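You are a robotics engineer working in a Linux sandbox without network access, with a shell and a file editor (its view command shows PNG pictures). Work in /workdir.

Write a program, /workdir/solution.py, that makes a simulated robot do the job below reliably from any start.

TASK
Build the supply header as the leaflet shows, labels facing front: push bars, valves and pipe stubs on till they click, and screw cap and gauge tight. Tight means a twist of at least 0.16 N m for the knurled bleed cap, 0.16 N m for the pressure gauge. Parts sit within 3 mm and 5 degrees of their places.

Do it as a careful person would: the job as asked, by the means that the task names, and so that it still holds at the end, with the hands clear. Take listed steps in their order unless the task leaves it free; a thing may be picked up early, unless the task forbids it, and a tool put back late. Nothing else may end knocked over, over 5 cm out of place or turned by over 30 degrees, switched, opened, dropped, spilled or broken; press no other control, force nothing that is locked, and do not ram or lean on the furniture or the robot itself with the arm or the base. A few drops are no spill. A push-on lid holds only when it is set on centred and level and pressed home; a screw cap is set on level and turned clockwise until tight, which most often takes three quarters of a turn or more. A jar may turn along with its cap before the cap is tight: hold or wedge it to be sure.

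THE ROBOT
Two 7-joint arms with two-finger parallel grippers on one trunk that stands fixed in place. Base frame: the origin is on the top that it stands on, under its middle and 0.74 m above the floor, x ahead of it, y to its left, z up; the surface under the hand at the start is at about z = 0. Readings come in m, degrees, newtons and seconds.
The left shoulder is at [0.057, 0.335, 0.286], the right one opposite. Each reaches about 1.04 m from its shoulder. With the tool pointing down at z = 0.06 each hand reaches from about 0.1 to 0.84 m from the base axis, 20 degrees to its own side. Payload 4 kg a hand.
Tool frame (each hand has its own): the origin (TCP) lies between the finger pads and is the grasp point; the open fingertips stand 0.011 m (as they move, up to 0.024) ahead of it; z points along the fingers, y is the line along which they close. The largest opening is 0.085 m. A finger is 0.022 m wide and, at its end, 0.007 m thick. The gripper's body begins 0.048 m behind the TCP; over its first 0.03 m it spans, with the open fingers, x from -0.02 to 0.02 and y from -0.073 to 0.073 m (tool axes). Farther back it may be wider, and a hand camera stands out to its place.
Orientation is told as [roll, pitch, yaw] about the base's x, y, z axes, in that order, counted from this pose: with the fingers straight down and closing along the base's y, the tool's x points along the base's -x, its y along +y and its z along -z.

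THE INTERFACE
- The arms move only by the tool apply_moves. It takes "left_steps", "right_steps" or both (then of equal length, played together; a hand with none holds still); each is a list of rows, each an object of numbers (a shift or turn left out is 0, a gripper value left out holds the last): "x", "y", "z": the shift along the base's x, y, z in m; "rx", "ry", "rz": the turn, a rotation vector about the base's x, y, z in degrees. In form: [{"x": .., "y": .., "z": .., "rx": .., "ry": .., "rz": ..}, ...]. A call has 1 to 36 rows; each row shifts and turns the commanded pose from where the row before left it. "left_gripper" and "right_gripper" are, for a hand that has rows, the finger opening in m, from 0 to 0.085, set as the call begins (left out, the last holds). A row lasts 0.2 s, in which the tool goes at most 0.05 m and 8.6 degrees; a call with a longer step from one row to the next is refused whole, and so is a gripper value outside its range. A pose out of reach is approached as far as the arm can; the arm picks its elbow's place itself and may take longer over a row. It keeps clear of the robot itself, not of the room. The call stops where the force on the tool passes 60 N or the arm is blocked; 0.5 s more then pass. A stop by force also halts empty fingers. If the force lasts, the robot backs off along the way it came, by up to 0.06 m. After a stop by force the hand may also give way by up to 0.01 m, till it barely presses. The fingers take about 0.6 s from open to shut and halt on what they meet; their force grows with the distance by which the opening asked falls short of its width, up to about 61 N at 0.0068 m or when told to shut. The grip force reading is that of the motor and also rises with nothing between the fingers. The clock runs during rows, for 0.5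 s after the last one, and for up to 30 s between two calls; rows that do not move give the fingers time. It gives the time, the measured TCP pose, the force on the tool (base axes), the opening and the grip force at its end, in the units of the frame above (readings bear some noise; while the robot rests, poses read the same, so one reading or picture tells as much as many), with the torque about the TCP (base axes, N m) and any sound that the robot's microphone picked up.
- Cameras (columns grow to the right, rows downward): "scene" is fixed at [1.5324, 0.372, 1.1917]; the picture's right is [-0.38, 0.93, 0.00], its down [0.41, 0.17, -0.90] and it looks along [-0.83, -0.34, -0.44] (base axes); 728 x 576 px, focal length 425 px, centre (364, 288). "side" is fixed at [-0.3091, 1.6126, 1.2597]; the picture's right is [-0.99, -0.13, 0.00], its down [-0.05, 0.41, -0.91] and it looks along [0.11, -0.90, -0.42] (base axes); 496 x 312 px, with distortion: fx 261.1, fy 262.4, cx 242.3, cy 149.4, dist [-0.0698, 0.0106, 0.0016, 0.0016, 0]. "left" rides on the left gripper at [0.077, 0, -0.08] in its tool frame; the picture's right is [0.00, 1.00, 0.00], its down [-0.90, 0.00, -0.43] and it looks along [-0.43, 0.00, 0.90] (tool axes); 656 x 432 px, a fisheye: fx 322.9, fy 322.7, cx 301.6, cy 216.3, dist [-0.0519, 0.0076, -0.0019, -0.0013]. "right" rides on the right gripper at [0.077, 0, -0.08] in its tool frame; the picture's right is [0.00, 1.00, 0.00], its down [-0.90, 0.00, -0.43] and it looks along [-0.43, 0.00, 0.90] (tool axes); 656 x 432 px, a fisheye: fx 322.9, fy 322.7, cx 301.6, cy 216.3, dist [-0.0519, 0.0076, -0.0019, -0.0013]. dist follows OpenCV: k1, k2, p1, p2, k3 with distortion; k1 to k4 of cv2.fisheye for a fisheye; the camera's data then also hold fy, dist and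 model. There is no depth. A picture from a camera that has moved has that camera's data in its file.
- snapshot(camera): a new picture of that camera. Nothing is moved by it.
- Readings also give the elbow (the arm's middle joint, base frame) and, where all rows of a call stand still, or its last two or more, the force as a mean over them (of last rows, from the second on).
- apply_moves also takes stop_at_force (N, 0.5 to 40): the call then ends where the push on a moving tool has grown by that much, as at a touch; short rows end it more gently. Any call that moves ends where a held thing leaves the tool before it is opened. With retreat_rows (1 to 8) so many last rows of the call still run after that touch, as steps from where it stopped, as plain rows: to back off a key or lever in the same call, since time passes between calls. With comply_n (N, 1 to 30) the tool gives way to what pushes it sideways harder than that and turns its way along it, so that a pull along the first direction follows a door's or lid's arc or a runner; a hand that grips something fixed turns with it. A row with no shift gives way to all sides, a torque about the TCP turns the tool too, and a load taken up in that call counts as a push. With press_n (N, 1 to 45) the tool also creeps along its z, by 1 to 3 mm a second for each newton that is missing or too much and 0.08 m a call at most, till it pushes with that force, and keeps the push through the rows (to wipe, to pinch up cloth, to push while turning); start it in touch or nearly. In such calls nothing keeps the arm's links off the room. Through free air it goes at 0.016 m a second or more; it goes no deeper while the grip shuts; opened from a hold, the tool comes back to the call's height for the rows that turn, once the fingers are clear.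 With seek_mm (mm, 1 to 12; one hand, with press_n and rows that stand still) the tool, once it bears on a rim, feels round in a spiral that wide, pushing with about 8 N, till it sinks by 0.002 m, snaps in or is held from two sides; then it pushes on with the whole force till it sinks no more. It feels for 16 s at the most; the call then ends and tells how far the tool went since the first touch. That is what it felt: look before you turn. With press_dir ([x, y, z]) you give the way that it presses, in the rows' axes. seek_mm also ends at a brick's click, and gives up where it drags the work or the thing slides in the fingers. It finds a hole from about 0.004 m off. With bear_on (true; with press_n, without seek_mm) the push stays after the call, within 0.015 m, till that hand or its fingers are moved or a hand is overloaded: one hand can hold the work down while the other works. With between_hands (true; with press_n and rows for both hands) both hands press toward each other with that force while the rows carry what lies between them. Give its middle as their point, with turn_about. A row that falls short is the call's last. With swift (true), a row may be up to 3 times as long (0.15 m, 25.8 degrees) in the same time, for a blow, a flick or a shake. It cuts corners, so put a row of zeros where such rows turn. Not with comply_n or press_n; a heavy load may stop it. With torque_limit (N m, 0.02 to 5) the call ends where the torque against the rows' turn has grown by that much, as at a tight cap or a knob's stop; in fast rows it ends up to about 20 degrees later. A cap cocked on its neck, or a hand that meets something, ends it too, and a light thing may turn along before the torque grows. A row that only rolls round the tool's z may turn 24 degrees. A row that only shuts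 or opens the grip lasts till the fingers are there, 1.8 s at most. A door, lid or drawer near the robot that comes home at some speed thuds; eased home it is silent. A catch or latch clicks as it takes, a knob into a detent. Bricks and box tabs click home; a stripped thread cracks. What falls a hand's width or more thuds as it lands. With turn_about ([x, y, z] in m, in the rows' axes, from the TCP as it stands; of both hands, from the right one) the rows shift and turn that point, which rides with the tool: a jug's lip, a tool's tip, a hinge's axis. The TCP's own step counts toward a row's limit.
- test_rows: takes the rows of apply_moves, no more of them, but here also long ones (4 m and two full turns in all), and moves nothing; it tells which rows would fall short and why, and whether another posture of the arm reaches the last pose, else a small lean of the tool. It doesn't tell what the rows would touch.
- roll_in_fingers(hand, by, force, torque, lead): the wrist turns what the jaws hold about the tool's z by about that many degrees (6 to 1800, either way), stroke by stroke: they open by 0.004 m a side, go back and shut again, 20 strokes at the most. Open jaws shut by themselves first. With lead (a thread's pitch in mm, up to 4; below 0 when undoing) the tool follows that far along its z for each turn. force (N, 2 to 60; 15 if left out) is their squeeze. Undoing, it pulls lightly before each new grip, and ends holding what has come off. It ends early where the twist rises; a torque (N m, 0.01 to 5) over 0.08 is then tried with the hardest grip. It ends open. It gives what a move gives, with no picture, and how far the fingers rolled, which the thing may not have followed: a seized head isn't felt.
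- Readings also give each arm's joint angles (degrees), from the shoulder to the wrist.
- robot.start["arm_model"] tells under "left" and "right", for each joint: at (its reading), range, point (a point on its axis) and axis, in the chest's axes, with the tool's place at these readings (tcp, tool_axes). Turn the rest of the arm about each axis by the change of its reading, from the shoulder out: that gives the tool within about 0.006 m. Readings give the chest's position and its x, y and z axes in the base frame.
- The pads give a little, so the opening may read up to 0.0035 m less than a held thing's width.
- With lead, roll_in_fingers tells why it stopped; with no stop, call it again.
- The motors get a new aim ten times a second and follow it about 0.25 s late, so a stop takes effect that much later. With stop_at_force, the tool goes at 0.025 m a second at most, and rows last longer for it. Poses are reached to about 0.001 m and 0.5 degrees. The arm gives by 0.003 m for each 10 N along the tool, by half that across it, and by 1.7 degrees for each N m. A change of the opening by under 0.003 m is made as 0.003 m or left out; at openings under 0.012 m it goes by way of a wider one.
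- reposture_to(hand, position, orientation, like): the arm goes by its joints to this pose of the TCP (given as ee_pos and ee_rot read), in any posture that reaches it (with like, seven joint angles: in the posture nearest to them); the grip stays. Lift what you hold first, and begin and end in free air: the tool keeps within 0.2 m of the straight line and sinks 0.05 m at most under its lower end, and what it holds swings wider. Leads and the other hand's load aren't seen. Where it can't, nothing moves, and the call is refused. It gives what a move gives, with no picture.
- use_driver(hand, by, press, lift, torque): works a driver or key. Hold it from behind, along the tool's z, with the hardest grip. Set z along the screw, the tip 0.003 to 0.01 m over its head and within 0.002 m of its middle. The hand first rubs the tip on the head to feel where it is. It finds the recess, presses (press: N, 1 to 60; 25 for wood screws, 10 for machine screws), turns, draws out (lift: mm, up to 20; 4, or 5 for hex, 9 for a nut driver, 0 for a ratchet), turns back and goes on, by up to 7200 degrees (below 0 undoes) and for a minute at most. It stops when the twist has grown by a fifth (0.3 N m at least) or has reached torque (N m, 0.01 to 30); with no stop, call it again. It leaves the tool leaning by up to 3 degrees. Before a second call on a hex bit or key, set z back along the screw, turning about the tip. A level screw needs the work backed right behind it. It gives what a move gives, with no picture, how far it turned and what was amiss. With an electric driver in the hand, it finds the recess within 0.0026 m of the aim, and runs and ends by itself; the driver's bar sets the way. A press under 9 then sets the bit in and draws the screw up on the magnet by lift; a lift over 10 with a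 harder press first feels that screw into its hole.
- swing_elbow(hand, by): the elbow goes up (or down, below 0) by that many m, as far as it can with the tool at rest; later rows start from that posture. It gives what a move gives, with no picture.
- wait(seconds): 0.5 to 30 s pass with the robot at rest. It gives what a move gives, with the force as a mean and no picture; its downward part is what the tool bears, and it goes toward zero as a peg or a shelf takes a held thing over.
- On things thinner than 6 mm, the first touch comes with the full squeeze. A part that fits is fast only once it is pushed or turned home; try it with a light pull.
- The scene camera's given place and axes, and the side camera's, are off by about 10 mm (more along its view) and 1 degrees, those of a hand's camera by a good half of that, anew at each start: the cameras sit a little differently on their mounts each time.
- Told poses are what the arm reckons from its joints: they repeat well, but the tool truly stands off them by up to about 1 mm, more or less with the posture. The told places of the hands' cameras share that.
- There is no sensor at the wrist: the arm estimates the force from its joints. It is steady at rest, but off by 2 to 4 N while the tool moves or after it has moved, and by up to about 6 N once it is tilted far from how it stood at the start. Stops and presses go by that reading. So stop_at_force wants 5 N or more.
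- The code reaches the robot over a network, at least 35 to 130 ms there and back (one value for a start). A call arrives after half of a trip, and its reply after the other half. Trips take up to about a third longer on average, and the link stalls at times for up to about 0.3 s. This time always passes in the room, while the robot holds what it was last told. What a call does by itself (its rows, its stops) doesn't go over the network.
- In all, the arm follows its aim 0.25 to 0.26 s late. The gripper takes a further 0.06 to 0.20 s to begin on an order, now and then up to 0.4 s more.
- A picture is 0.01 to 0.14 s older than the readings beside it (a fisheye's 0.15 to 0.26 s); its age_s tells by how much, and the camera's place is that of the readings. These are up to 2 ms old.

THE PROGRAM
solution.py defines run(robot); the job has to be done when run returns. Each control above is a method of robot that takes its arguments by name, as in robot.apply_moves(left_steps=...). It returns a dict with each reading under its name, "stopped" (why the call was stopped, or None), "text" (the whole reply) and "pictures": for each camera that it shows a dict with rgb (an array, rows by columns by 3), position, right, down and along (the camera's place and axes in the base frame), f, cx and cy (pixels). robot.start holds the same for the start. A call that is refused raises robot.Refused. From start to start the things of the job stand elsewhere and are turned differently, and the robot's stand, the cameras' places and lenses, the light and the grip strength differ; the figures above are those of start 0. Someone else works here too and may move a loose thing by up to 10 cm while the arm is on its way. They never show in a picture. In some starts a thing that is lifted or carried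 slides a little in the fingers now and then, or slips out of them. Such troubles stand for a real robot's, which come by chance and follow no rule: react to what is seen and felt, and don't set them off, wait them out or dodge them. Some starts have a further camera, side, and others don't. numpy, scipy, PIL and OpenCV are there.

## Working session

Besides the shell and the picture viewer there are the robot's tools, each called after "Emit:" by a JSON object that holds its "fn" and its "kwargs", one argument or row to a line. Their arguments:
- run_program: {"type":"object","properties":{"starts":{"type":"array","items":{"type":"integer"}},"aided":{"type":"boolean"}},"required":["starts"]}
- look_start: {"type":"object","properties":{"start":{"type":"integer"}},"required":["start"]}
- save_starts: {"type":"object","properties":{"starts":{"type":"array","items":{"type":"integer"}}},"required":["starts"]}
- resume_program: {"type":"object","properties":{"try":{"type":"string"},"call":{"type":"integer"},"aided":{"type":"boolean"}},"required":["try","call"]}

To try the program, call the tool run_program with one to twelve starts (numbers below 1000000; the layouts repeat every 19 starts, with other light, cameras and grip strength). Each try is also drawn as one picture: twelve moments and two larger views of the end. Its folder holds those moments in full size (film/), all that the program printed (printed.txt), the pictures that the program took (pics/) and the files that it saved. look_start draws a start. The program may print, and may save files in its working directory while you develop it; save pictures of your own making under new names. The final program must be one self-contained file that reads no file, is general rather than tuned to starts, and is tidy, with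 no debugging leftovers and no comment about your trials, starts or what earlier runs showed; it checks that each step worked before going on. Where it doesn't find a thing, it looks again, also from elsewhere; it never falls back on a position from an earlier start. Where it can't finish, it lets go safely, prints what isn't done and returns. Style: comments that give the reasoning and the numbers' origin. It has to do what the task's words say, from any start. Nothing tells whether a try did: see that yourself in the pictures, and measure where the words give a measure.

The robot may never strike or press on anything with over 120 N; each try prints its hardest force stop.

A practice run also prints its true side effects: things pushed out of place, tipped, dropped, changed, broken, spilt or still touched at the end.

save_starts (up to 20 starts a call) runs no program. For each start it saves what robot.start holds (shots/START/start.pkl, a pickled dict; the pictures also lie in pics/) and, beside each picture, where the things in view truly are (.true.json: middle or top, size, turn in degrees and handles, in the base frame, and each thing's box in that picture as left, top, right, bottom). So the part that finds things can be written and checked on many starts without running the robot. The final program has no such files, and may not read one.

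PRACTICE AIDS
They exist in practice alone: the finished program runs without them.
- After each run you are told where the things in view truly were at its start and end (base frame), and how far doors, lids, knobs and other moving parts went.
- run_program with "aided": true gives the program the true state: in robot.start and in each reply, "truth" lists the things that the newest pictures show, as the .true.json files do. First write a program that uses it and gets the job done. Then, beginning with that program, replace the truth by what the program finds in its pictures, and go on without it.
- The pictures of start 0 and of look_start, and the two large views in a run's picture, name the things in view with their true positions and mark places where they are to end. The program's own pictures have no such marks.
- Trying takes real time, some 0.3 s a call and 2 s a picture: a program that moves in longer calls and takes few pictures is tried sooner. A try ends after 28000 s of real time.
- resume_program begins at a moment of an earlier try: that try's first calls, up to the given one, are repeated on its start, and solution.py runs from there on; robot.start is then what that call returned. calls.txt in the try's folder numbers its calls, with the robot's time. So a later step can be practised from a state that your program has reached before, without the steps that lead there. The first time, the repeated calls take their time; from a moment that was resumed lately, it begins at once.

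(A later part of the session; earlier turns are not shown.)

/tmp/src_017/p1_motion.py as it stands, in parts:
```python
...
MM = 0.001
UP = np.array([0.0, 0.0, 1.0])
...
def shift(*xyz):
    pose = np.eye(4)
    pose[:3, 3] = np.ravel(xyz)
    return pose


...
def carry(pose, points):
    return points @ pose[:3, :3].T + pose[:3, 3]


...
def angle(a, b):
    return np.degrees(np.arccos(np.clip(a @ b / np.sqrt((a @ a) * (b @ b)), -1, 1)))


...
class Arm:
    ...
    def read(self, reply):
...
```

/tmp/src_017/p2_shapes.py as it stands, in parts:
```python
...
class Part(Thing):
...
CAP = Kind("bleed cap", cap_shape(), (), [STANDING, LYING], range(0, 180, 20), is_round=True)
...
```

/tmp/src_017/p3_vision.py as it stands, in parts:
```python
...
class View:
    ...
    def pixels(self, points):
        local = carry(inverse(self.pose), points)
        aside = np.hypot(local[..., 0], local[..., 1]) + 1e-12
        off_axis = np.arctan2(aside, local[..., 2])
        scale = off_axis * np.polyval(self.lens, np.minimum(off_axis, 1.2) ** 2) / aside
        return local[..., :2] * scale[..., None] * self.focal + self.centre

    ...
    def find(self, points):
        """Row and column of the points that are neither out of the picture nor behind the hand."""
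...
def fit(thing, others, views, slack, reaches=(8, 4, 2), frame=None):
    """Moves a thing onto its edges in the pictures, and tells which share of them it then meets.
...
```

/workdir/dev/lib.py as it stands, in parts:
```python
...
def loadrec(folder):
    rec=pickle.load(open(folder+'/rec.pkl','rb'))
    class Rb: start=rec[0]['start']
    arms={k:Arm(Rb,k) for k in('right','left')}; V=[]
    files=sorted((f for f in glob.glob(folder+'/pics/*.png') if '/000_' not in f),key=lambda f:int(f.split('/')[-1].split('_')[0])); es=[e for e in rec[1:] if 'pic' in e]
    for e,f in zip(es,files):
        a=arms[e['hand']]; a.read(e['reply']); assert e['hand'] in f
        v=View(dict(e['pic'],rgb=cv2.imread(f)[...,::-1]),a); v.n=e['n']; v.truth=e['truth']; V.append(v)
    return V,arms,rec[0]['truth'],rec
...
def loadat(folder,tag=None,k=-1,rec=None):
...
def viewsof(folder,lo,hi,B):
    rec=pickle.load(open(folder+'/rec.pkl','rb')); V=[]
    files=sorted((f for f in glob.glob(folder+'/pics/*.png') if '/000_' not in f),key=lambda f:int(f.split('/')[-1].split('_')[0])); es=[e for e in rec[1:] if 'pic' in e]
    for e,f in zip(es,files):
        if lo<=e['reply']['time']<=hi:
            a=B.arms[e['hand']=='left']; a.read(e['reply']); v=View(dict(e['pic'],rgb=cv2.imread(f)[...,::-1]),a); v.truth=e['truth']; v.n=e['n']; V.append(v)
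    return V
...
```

View /tmp/a.png

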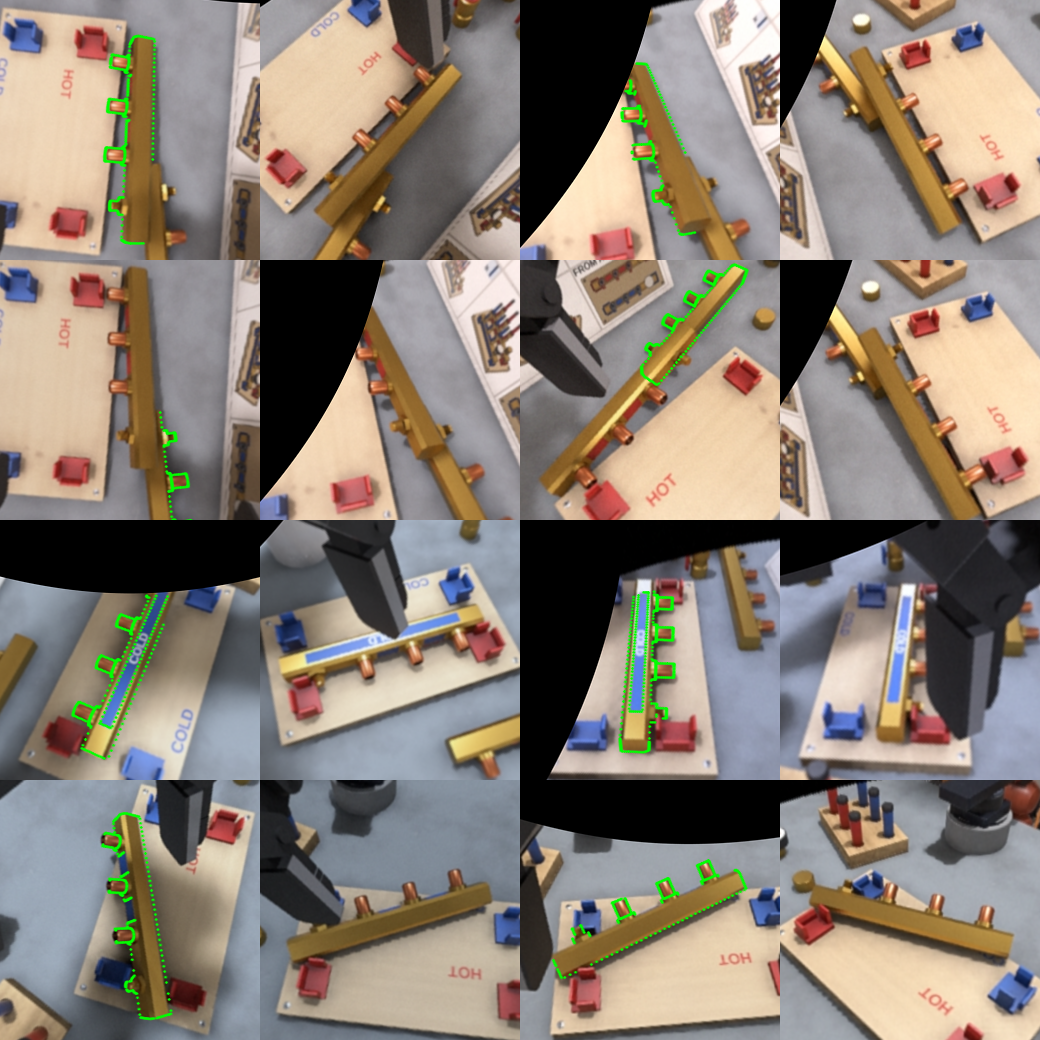

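```bash
cd /workdir; grep -h -A1 "SLID" -B1 runs/017_*/log.txt | grep -v "^--" | cut -c1-150; echo; grep -c SEEK runs/017_*/log.txt | tr '\n' ' '; echo; grep -c "reposture" runs/017_*/trace.txt | tr '\n' ' '; echo;  grep -c "REFUSED" runs/017_*/trace.txt | tr '\n' ' '; echo; grep -h "  yaw" runs/017_*/log.txt | wc -l; grep -h " TURN [lr]" runs/017_*/log.txt | wc -l;  grep -h "INJECTED TURN" runs/017_*/log.txt | wc -l; grep -h -B2 -A1 SEEK runs/017_*/log.txt | grep -E "above|SEEK" | cut -c1-130 | head -40
```

```text
2070.0   hand col 0.90 loose 0.74 (0.5 0.1 -0.3|-0.1 -5.8 0.5) true(-0.3 -0.0 0.1|yaw 0.0 tilt 89/90)
2070.0   SLID
2072.4   down (0.2 -1.0 0.3|-0.1 0.0 0.1) [0.5 0.7 1.7]
 927.4   hand col 0.87 loose 0.61 (-0.1 0.4 3.2|0.1 -1.7 0.7) true(-0.3 -0.0 -4.1|yaw 0.1 tilt 2/0)
 927.4   SLID
 927.4   header 0.77 (-0.1 -0.2 0.4|-0.0 0.0 -0.0)
2715.2   hand col 0.92 loose 0.80 (0.7 0.4 2.9|0.0 3.8 0.2) ?
2715.2   SLID
2715.2   header 0.7 (0.5 -0.1 -0.4|0.1 0.0 -0.1)
1861.5   hand col 0.95 loose 0.87 (0.6 -0.3 -1.0|-0.0 -18.3 0.2) true(-0.2 0.5 -0.4|yaw 0.0 tilt 89/90)
1861.5   SLID
1864.1   down (0.7 -0.1 1.2|0.3 0.2 0.2) [-0.8  2.2  1.2]
1935.6   hand col 0.89 loose 0.52 (1.3 0.1 0.6|-0.0 6.5 0.2) true(2.3 -0.7 0.4|yaw 0.0 tilt 1/0)
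1935.6   SLID
1935.6   header 0.83 (-1.5 -0.7 0.1|0.1 0.0 0.1)

runs/017_start134/log.txt:4 runs/017_start137/log.txt:0 runs/017_start138/log.txt:1 runs/017_start139/log.txt:1 runs/017_start142/log.txt:2 runs/017_start144/log.txt:3 runs/017_start149/log.txt:1 runs/017_start152/log.txt:4 runs/017_start154/log.txt:0 runs/017_start155/log.txt:1 runs/017_start162/log.txt:0 runs/017_start167/log.txt:0 
runs/017_start134/trace.txt:8 runs/017_start137/trace.txt:14 runs/017_start138/trace.txt:6 runs/017_start139/trace.txt:16 runs/017_start142/trace.txt:12 runs/017_start144/trace.txt:13 runs/017_start149/trace.txt:21 runs/017_start152/trace.txt:6 runs/017_start154/trace.txt:10 runs/017_start155/trace.txt:12 runs/017_start162/trace.txt:6 runs/017_start167/trace.txt:15 
runs/017_start134/trace.txt:0 runs/017_start137/trace.txt:0 runs/017_start138/trace.txt:3 runs/017_start139/trace.txt:3 runs/017_start142/trace.txt:1 runs/017_start144/trace.txt:0 runs/017_start149/trace.txt:3 runs/017_start152/trace.txt:0 runs/017_start154/trace.txt:0 runs/017_start155/trace.txt:0 runs/017_start162/trace.txt:0 runs/017_start167/trace.txt:0 
132
51
17
1066.0   above (-0.4 -0.4 12.7|-0.2 0.2 -0.1) true(1.8 0.7 0.2|yaw 0.0 tilt 180/0)
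1084.0   SEEK (-1.5 3.0 10.5|-0.2 0.1 0.4) [-0.3  -0.62  8.12]
1230.0   above (0.5 0.1 12.4|-0.1 0.0 0.1) true(1.8 0.2 0.5|yaw 0.0 tilt 180/0)
1248.0   SEEK (-1.1 3.2 11.0|-0.2 -0.1 0.1) [-1.14 -0.06  8.38]
1398.5   above (-0.3 -0.4 12.8|-0.1 -0.2 0.3) true(2.7 0.8 0.2|yaw 0.0 tilt 180/0)
1416.8   SEEK (-1.9 1.4 11.0|-0.3 -0.2 -1.0) [ 0.03 -0.2   9.22]
1562.0   above (-0.6 -0.1 12.8|-0.1 -0.4 -0.2) true(2.0 0.4 0.0|yaw 0.0 tilt 180/0)
1580.2   SEEK (-3.0 1.3 10.8|-0.4 -0.6 -1.4) [-0.7  -0.64  9.17]
2103.5   above (-0.2 0.6 22.0|-0.4 -0.1 0.2) true(-0.3 -1.3 1.0|yaw 0.0 tilt 2/0)
2111.2   SEEK (1.3 2.0 0.8|0.4 0.5 -0.3) [-0.92 -0.84  6.89]
 821.3   above (0.4 -0.1 21.8|0.0 -0.1 -0.2) true(-1.0 -0.1 -1.7|yaw -0.7 tilt 4/0)
 829.3   SEEK (-0.2 -0.5 7.2|0.0 0.4 -0.2) [-1.01 -0.47  6.95]
 811.7   above (1.3 0.5 12.8|0.3 -0.1 0.3) true(-0.3 0.1 -0.2|yaw 0.0 tilt 0/0)
 818.3   SEEK (0.1 0.2 5.4|0.2 0.3 0.6) [-2.17  0.29  7.32]
1200.5   above (0.3 0.5 22.7|-0.1 -0.2 0.3) true(-3.0 -0.1 0.2|yaw 0.0 tilt 3/0)
1210.1   SEEK (4.5 0.5 1.7|0.6 -0.3 -0.3) [-1.34 -1.85  7.29]
 764.6   above (1.0 0.4 13.5|-0.1 0.1 0.2) true(-0.0 0.6 -0.1|yaw 0.0 tilt 0/0)
 777.6   SEEK (-1.4 0.1 5.0|0.1 -0.1 -0.0) [-0.15  0.94  8.27]
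1013.2   above (-0.2 0.2 13.5|-0.2 -0.2 0.1) true(-0.6 0.1 0.1|yaw 0.0 tilt 180/0)
1031.4   SEEK (-0.9 3.4 10.9|-0.4 -0.2 -1.4) [ 0.11 -0.33  7.34]
1274.5   above (0.2 0.4 13.3|-0.0 0.0 0.3) true(0.4 -0.3 0.2|yaw 0.0 tilt 180/0)
1292.8   SEEK (-0.6 1.5 10.3|-0.3 0.0 -1.0) [-0.13 -0.27  7.29]
2360.9   above (-0.0 1.6 22.5|0.3 0.2 0.1) true(0.3 2.1 0.2|yaw -28.9 tilt 1/0)
2373.5   SEEK (0.7 1.1 11.6|-0.9 0.5 -0.4) [-0.58  1.16  6.39]
 815.9   above (-0.6 0.1 22.7|-0.2 0.1 0.0) true(1.4 1.4 0.4|yaw 0.0 tilt 0/0)
 820.2   SEEK (-0.3 -0.3 1.1|-0.5 0.6 0.1) [-3.21 -1.12  4.3 ]
1616.9   above (-0.1 0.9 22.3|0.2 0.3 -0.0) true(1.4 1.0 0.4|yaw 1.1 tilt 1/0)
1623.5   SEEK (-1.6 -0.7 10.7|0.1 -0.1 0.0) [-1.18  1.07  5.51]
1938.0   above (-0.2 0.1 23.4|0.2 -0.0 -0.2) true(1.5 -0.7 0.4|yaw 0.0 tilt 6/0)
1944.9   SEEK (2.6 -1.9 7.8|0.9 -0.3 -0.5) [-1.19  0.33  6.61]
2092.9   above (-0.4 -0.8 22.2|-0.0 0.0 -0.1) true(1.3 0.7 0.8|yaw 0.0 tilt 0/0)
2112.6   SEEK (-1.8 -1.7 1.0|0.3 -0.6 -0.0) [-2.29 -0.77  6.93]
 903.3   above (0.2 0.3 13.4|-0.1 -0.1 0.2) true(1.1 -0.4 0.6|yaw 0.0 tilt 180/0)
 921.3   SEEK (-1.6 3.4 10.9|-0.1 0.2 0.2) [-0.63 -1.85  7.73]
```

```bash
cd /workdir; grep -v -E "^ *[0-9.]+     [a-z]" runs/017_start134/log.txt | awk '$1>140 && $1<330' | cut -c1-170; grep -v -E "^ *[0-9.]+     [a-z]" runs/017_start138/log.txt | awk '$1>395 && $1<640' | cut -c1-170;  grep -v -E "^ *[0-9.]+     [a-z]" runs/017_start137/log.txt | awk '$1>2050 && $1<2500' | grep -E "cost|shoved|survey" | cut -c1-170
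```

```text
 141.5   press 32 True (-0.5 0.3 -0.0|-0.3 0.1 0.1) [-5.6   3.37 24.37]
 145.1 TROUBLE INJECTED DOUBT
 214.7   perched? blue bar 0.73 0.78
 214.7 survey 16 []
 214.7   lying [] due 16
 214.7 blue bar left cost 5.1 from [0.223, 0.4, 0.051] lean 29/30 yaw -90/-90 w 26 tip 9 seat
 256.5   locate 0.64 0.85 (-0.1 -0.0 -0.0|-0.0 -0.0 -0.0) true(0.3 0.5 -1.5|yaw 0.1 tilt 0/1)
 261.6   grip (-0.1 -0.1 0.2|-0.1 -0.1 0.2) -0.2
 265.5   press 32 False (-0.5 0.7 1.0|0.2 0.7 -0.2) [-3.5   1.76 28.72]
 267.7   press 40 False (-0.5 0.8 0.9|-0.1 0.7 -0.2) [-3.69  2.06 39.24]
 270.8 TROUBLE neither arm gets to [0.223 0.399 0.075]
 397.6   roll 84.0 ['fingers rolled: 95.0', 'strokes: 3', 'stopped: the twist at the wrist rose to the torque asked for']
 400.1 TROUBLE INJECTED DOUBT
 475.5   perched? bleed cap 0.93 0.92
 475.5 survey 14 []
 475.5   lying [] due 14
 475.5 bleed cap left cost 8.1 from [0.307, 0.317, 0.065] lean 0/0 yaw 180/180 w 28 tip 2 seat
 518.4   locate 0.74 0.88 (-0.4 -0.0 -0.0|0.0 0.0 -0.0) true(-0.1 -0.4 0.3|yaw 0.0 tilt 0/0)
 523.3   grip (0.4 -0.3 -0.7|0.1 -0.1 0.1) -0.1
 585.0   roll 85.6 ['fingers rolled: -700.0', 'strokes: 5']
 639.2   roll 93.3 ['fingers rolled: -630.0', 'strokes: 5', 'stopped: it has come off its thread and is still held']
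2126.3 survey 6 [('blue valve', [0.368, 0.424, 0.018]), ('gauge', [0.313, 0.047, 0.021])]
2126.3 blue valve left cost 5.5 SHOVE from [0.368, 0.424, 0.018] lean 20 yaw -180 at [376. 378.  30.] by [ 0. 94.  0.]
2177.3   shoved (0.6 95.3 0.1|-0.2 -0.1 1.4) [ 0.2 -2.6 -0.8]
2249.8 survey 6 [('blue valve', [0.366, 0.511, 0.017]), ('gauge', [0.313, 0.046, 0.021])]
2249.8 blue valve left cost 16.1 from [0.366, 0.511, 0.017] lean 44/45 yaw 91/-90 w 27 tip 30 to [0.37, 0.5, 0.0] up 1
2315.5 blue valve left cost 4.6 from [0.371, 0.5, 0.027] lean 15/15 yaw -122/-17 w 27 tip 22 seat
2349.6 blue stub left cost 1.4 from [0.09, 0.122, 0.04] lean 10/10 yaw 106/165 w 17 tip 38 seat
2392.8   TURN left cost 7.3 TURN from [0.218, 0.271, 0.082] lean 10 yaw 165 at [226. 270. 124.] by [-0. -0.  0.] -1.3
2414.2   TURN left cost 7.3 TURN from [0.219, 0.272, 0.082] lean 10 yaw 165 at [227. 271. 123.] by [ 0.  0. -0.] -1.0
2424.6 blue stub left cost 1.6 from [0.099, 0.072, 0.04] lean 10/10 yaw 165/180 w 17 tip 38 seat
2460.5 blue stub left cost 2.3 from [0.082, 0.171, 0.04] lean 20/20 yaw 105/-165 w 17 tip 39 seat
```

```bash
cd /workdir; grep -v -E "^ *[0-9.]+     [a-z]" runs/017_start144/log.txt | awk '$1>2320 && $1<2420' | cut -c1-170; cat /tmp/t16.py; cat dev/mock.py
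```

```text
2413.8   perched? red stub 0.15 0.73
2413.8 survey 9 [('red stub', [0.316, -0.278, 0.008])]
2413.8   lying [] due 9
2413.8 TROUBLE no red stub can be got to its seat
2413.8 GIVEN UP red stub no red stub can be got to its seat
exec(open('/workdir/dev/lib.py').read())
if len(sys.argv)==1:
  for k in (BAR[RED],VALVE[RED],STUB[RED],CAP,GAUGE): print(k.name,len(grasps(k)),sum(g.firm for g in grasps(k)),sorted({round(g.width*1e3,1) for g in grasps(k)}),len(grasps(k)[0].skin))
  for t in (45,52,58,70,-45,-70): print(t,[(g.clear,round(g.width*1e3,1)) for g in spigot_grasps(BAR[RED],t)])
for f in sys.argv[1:]:
    B,V,T=loadbench(f); t0=time.time(); b=B.board.pose
    bar={h:b@shift(ROWS[h]*MM,0,.024) for h in ROWS}
    steps=[(BAR[h],bar[h]) for h in ROWS]+[(GAUGE,bar[BLUE]@shift(0,-.083,.0315)),(CAP,bar[RED]@shift(0,-.083,.0315))]
    for h in ROWS: steps+=[(VALVE[h],bar[h]@shift(0,y*MM,.031)) for y in SPIGOTS[::-1]]+[(STUB[h],bar[h]@shift(0,y*MM,.0656)) for y in SPIGOTS[::-1]]
    o=[]
    for k,seat in steps:
        for i in range(5):
            try: m=choose_move(k,seat,B)
            except Trouble as e: o.append('!!'+str(e)); break
            if m.how==SHOVE: o.append('SHOVE'+str((m.tools[-1]-m.tools[0])[:2,3].round(3))); m.goal=shift((m.tools[-1]-m.tools[0])[:3,3])@m.part.pose; m.part.pose=m.goal; continue
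            other=B.arms[m.arm is B.arms[0]]
            for t in (m.tools[0],m.tools[-1]):
                d=min(np.linalg.norm((p-other.shoulder)[:2]) for p in (t[:3,3],m.arm.wrist_at(t)))
                if d<.2: o.append(f"NEAR{d:.2f}{(t[:2,3]*100).round().astype(int).tolist()}".replace(' ',''))
            m.part.pose=m.goal
            for a in B.arms: a.parked=a is not m.arm
            l=[round(angle(t[:3,2],-UP)) for t in (m.tools[0],m.tools[-1])]
            tip=carry(m.grasp.pose,np.array([0,0,.024]))[2]*1e3
            o.append(f"{k.name.split()[-1][0]}{m.arm.name[0].upper()}{m.cost:.0f}"+(f"/{l[0]}" if l[0] else '')+(f"t{tip:.0f}" if k in VALVE.values() else '')+('b' if k in VALVE.values() and m.grasp.firm and m.grasp.pose[0,0]>0 else '')+('E' if m.grasp.width>.05 else '')+('' if m.how==FIT else f"/{l[1]}{'->' if m.how==SET_DOWN else '=TIP>'}{(m.part.middle*100).round().astype(int).tolist()}".replace(' ','')))
            if m.how==FIT: B.loose.remove(m.part); B.fitted.append(m.part); break
    print(f[-3:],round(b[1,3],2),round(time.time()-t0),' '.join(o),flush=True)
exec(open('/workdir/dev/lib.py').read())
import collections,traceback
class Mock:
    class Refused(Exception): pass
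    def __init__(s,start):
        s.start=start; s.arms={k:Arm(s,k) for k in('left','right')}; s.n=collections.Counter(); s.t=0; s.width=.03; s.F=None; s.ev=[]
    def reply(s,text='',stopped=None):
        r=dict(text=text,stopped=stopped)
        for k,a in s.arms.items():
            r[k+'_ee_pos']=a.pose[:3,3].copy(); r[k+'_ee_rot']=Rotation.from_matrix((a.pose@HAND_DOWN)[:3,:3]).as_euler('xyz',degrees=True)
            r[k+'_joint angles']=np.degrees(a.joints); r[k+'_grip_width']=a.opening; r[k+'_wrist_force']=[0,0,0]
        return r
    def apply_moves(s,**k):
        h='left' if 'left_steps' in k else 'right'; a=s.arms[h]; text=''; rows=k[h+'_steps']; assert 0<len(rows)<=36
        for r in rows:
            v=np.array([r.get(c,0) for c in('x','y','z','rx','ry','rz')],float); assert np.linalg.norm(v[:3])<=.05 and np.linalg.norm(v[3:])<=8.6
            v[3:]=np.radians(v[3:]); p=stepped(a.pose,v); q=a.solve(p,a.joints); s.t+=.2
            if q is None: text='out of reach'; break
            a.pose,a.joints=p,q
        if h+'_gripper' in k: g=k[h+'_gripper']; a.opening=g if g>0 or rows!=[{}] else s.width-.001
        if k.get('press_n',0)>20: text+='\nheard: snap'
        s.t+=.6; return s.reply(text)
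    def test_rows(s,**k): return dict(text='')
    def wait(s,seconds): return s.reply()
    def reposture_to(s,hand,position,orientation,like):
        a=s.arms[hand]; a.pose=tool_pose(position,orientation[2]); a.joints=np.radians(like); s.ev.append('RP'+hand[0]+('!LOAD' if s.F.move else '')); return s.reply()
    def roll_in_fingers(s,hand,**k):
        a=s.arms[hand]; a.opening+=.01; return s.reply('fingers rolled: 1000.0\nstopped: torque asked for')
def P(*a):
    if a[0] and str(a[0]).startswith(('TROUBLE','  ASIDE','tour')): M.ev.append(' '.join(map(str,a)))
for n in('note','inhand','fmt','offseat','glance','maydrop'): globals()[n]=lambda *a:None
def describe(m):
    M.width=m.grasp.width if m.grasp else 0; M.ev.append(m.part.kind.name.split()[-1][0]+m.arm.name[0].upper()+'FSTUH'[m.how].replace('F','')); M.last=m
    if m.how==SHOVE: M.shove=m
rng=np.random.default_rng(0)
Bench.look=lambda B,arm:None
Bench.confirm=Bench.locate=lambda *a,**k:None
Bench.sight_header=lambda *a,**k:None
Bench.measure=lambda B,p,v:(1,0,5*(rng.random()<.3))
Fitter.feel_out=lambda *a:None
_c=cheapest
def cheapest(moves,B):
    m=_c(moves,B)
    if m and m.how==TURN: M.width=m.grasp.width
    return m
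def survey(B,seats):
    if B.board is None: B.board,B.loose,B.clutter=B0.board,B0.loose,B0.clutter
    B.tour(B.board.middle[1]) if 0 else [0]
    try: B.tour(B.board.middle[1])
    except AttributeError: pass
    m=getattr(M,'shove',None)
    if m: m.part.pose=shift((m.tools[-1]-m.tools[0])[:3,3])@m.part.pose; M.shove=None
Bench.survey=survey
for f in sys.argv[1:]:
    B0,V,T=loadbench(f); M=Mock(B0.robot.start); M.F=F=Fitter(M); t0=time.time()
    try:
        F.build()
        for a in F.bench.arms: a.park()
    except Trouble as e: M.ev.append('STOP '+str(e))
    print(f[-3:],round(B0.board.pose[1,3],2),'cpu',round(time.time()-t0),'sim',round(M.t),' '.join(M.ev),flush=True)
```

```bash
cd /workdir; grep -l "yaw -28.9" runs/017_*/log.txt; f=$(grep -l "yaw -28.9" runs/017_*/log.txt); grep -v -E "^ *[0-9.]+     [a-z]" $f | awk '$1>2230 && $1<2420' | cut -c1-170;  grep -E "^ *[0-9.]+     [a-z]" $f | awk '$1>2230 && $1<2420' | cut -c1-170
```

```text
runs/017_start149/log.txt
2235.2 TROUBLE INJECTED DROP of blue valve at [0.332 0.327 0.237]
2305.6   perched? blue valve 0.07 0.22
2305.6 survey 5 [('blue valve', [0.411, 0.441, 0.018])]
2305.6   lying [('blue valve', [0.408, 0.44, 0.018], 90)] due 5
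2305.6 blue valve left cost 10.5 from [0.411, 0.441, 0.018] lean 60/30 yaw -99/-180 w 27 tip 24 seat
2344.4   locate 0.89 0.9 (-0.2 -1.1 -0.1|-0.0 0.0 0.5) true(-3.1 0.6 -0.2|yaw 0.0 tilt 90/90)
2349.5   grip (-0.2 -0.5 -0.3|0.0 0.0 0.3) -1.0
2358.6   hand col 0.95 loose 0.80 (-0.2 0.3 -0.2|0.1 0.1 0.0) true(0.1 2.8 0.1|yaw -29.0 tilt 0/0)
2358.6   header 0.79 (-0.1 -1.5 0.5|-0.1 -0.0 -0.1)
2360.9   above (-0.0 1.6 22.5|0.3 0.2 0.1) true(0.3 2.1 0.2|yaw -28.9 tilt 1/0)
2362.1   touch (0.6 -0.4 16.5|0.0 -0.2 0.2) [1.4 2.3 0.9]
2373.5   SEEK (0.7 1.1 11.6|-0.9 0.5 -0.4) [-0.58  1.16  6.39]
2376.4   press 32 False (-0.5 0.5 6.6|-1.0 -1.9 0.0) [-5.86 -0.44 24.56]
2378.6   press 40 True (0.5 0.2 0.0|0.1 0.1 0.0) [-3.87 -1.63 33.96]
2397.1   header 0.89 (0.4 1.6 -0.5|-0.0 0.0 0.0)
2397.1   inspect 0.91 0.9 true(-0.2 1.2 0.2|yaw -28.9 tilt 1/0)
2397.1   yaw -14.0 true(-0.2 1.2 0.2|yaw -28.9 tilt 1/0)
2409.7   TURN left cost 4.3 TURN from [0.219, 0.286, 0.082] lean 10 yaw 165 at [228. 285. 123.] by [ 0.  1. -0.] -1.4
2305.6     rack 0 [0.9  0.94] [ 0.223 -0.054  0.012] [ 0. -0.  1.]
2305.6     blue valve 1 [0.89 0.95] [0.411 0.441 0.018] [ 0.9 -0.5  0. ]
2305.6     blue stub 0 [0.86 0.93] [0.23  0.001 0.04 ] [-0.  0.  1.]
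2305.6     blue stub 0 [0.85 0.88] [ 0.202 -0.041  0.04 ] [-0.  0.  1.]
2305.6     blue stub 1 [0.9  0.94] [ 0.175 -0.083  0.04 ] [-0.  0.  1.]
```

```bash
cd /workdir; cat > /tmp/c1.py <<'E'
exec(open('/workdir/dev/lib.py').read())
def bore(view,pose):
    around=np.radians(np.arange(0,360,20))[:,None]; r=np.arange(3,12.1,.5)*MM
    pts=carry(pose,np.stack([r*np.cos(around),r*np.sin(around),0*around+0*r+17.6*MM],-1))
    px=view.pixels(pts).astype(np.float32)
    if not view.find(pts.reshape(-1,3))[0].all(): return None
    L=np.log(cv2.remap(view.image,px[...,0],px[...,1],cv2.INTER_LINEAR)[...,:2].sum(-1)+10)
    d=L[:,r>8.9*MM].mean(1)-L[:,r<7.6*MM].min(1)
    return np.percentile(d,[25,40,50])
for f in sorted(glob.glob('runs/017_*'))+sorted(glob.glob('runs/016_*')):
    rec=pickle.load(open(f+'/rec.pkl','rb')); out={0:[],180:[]}; loc={0:[],180:[]}
    B,v,p,e=loadat(f,'take',0,rec)
    V=viewsof(f,0,1300 if '017' in f else 330,B); es=[e for e in rec[1:] if 'pic' in e]
    for v,e in zip(V,es):
        t=[t for t in v.truth or [] if 'cap' in t['name']]
        if not t or t[0]['centre'][2]>.012: continue
        t=t[0]; pose=shift(*t['centre'][:2],0); d=v.pose[:3,3]-t['centre']
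        if angle(d,UP)>55 or np.linalg.norm(d)>.42: continue
        c=Part(CAP,pose); 
        if fit(c,[],[v],(2,2,0,0,0,0),(4,2))<.4: continue
        b=bore(v,c.pose)
        if b is not None: (loc if np.linalg.norm(d)<.24 else out)[180*(t['tilt']>90)].append(b)
    print(f[5:],*[f"{n}{k}:{len(x)} {np.round(np.percentile(np.array(x)[:,2],[0,50,100]),2)}" for n,D in(('far',out),('near',loc)) for k,x in D.items() if x],flush=True)
E
export OMP_NUM_THREADS=1 OPENBLAS_NUM_THREADS=1; time python3 /tmp/c1.py
```

```text
017_start134 far0:33 [-0.03 -0.02  0.01] far180:22 [0.3  0.64 1.2 ] near0:3 [-0.01 -0.01 -0.  ] near180:2 [0.78 0.8  0.82]
017_start137 far0:51 [-0.02 -0.01  0.02] near0:7 [0.   0.03 0.04]
017_start138 far0:34 [-0.02 -0.    0.02] near0:5 [-0.02  0.    0.01]
017_start139 far0:21 [-0.03 -0.01  0.  ] near0:1 [0. 0. 0.]
017_start142 far0:35 [-0.02 -0.    0.02] near0:6 [-0.01  0.    0.05]
017_start144 far0:34 [-0.02 -0.    0.01] near0:2 [-0.    0.02  0.05]
017_start149 far0:16 [-0.02 -0.    0.02] near0:1 [0. 0. 0.]
017_start152 far0:10 [-0.03 -0.    0.03] near0:2 [0.01 0.04 0.07]
017_start154 far0:70 [-0.03 -0.01  0.01] near0:1 [0.01 0.01 0.01]
017_start155 far0:39 [-0.03 -0.01  0.01] far180:32 [0.22 0.39 0.94] near0:4 [-0.   0.   0.1] near180:1 [1.16 1.16 1.16]
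017_start162 far0:56 [-0.02 -0.01  0.  ] near0:1 [-0. -0. -0.]
017_start167 far0:49 [-0.02 -0.01  0.01] far180:20 [0.27 0.63 1.26] near0:4 [-0.    0.    0.02]
016_start133 far0:10 [-0.02 -0.    0.  ] near0:2 [0.   0.   0.01]
016_start135 far0:12 [-0.02 -0.01  0.01]
016_start136 far0:11 [-0.02 -0.    0.01] near0:2 [0.   0.02 0.04]
016_start140 far0:10 [-0.01  0.    0.05] near0:2 [0.   0.03 0.05]
016_start141 far0:4 [0.01 0.02 0.03] near0:3 [-0.   -0.    0.01]
016_start143 far0:15 [-0.01 -0.    0.01] near0:2 [0.01 0.01 0.01]
016_start145 far0:9 [-0.02 -0.01  0.  ] near0:2 [-0.    0.02  0.04]
016_start146 far0:9 [-0.03 -0.01  0.03] near0:1 [0.02 0.02 0.02]
016_start147 far0:13 [-0.02  0.    0.02] near0:1 [0. 0. 0.]
016_start148 far0:16 [-0.02 -0.    0.06] near0:3 [-0.01  0.    0.  ]
016_start150 far0:13 [-0.03 -0.01  0.  ] near0:2 [-0. -0.  0.]
016_start151 far0:8 [-0.02 -0.    0.  ] near0:2 [-0.03 -0.02 -0.  ]
real	0m47.502s
user	0m42.529s
sys	0m2.642s
```

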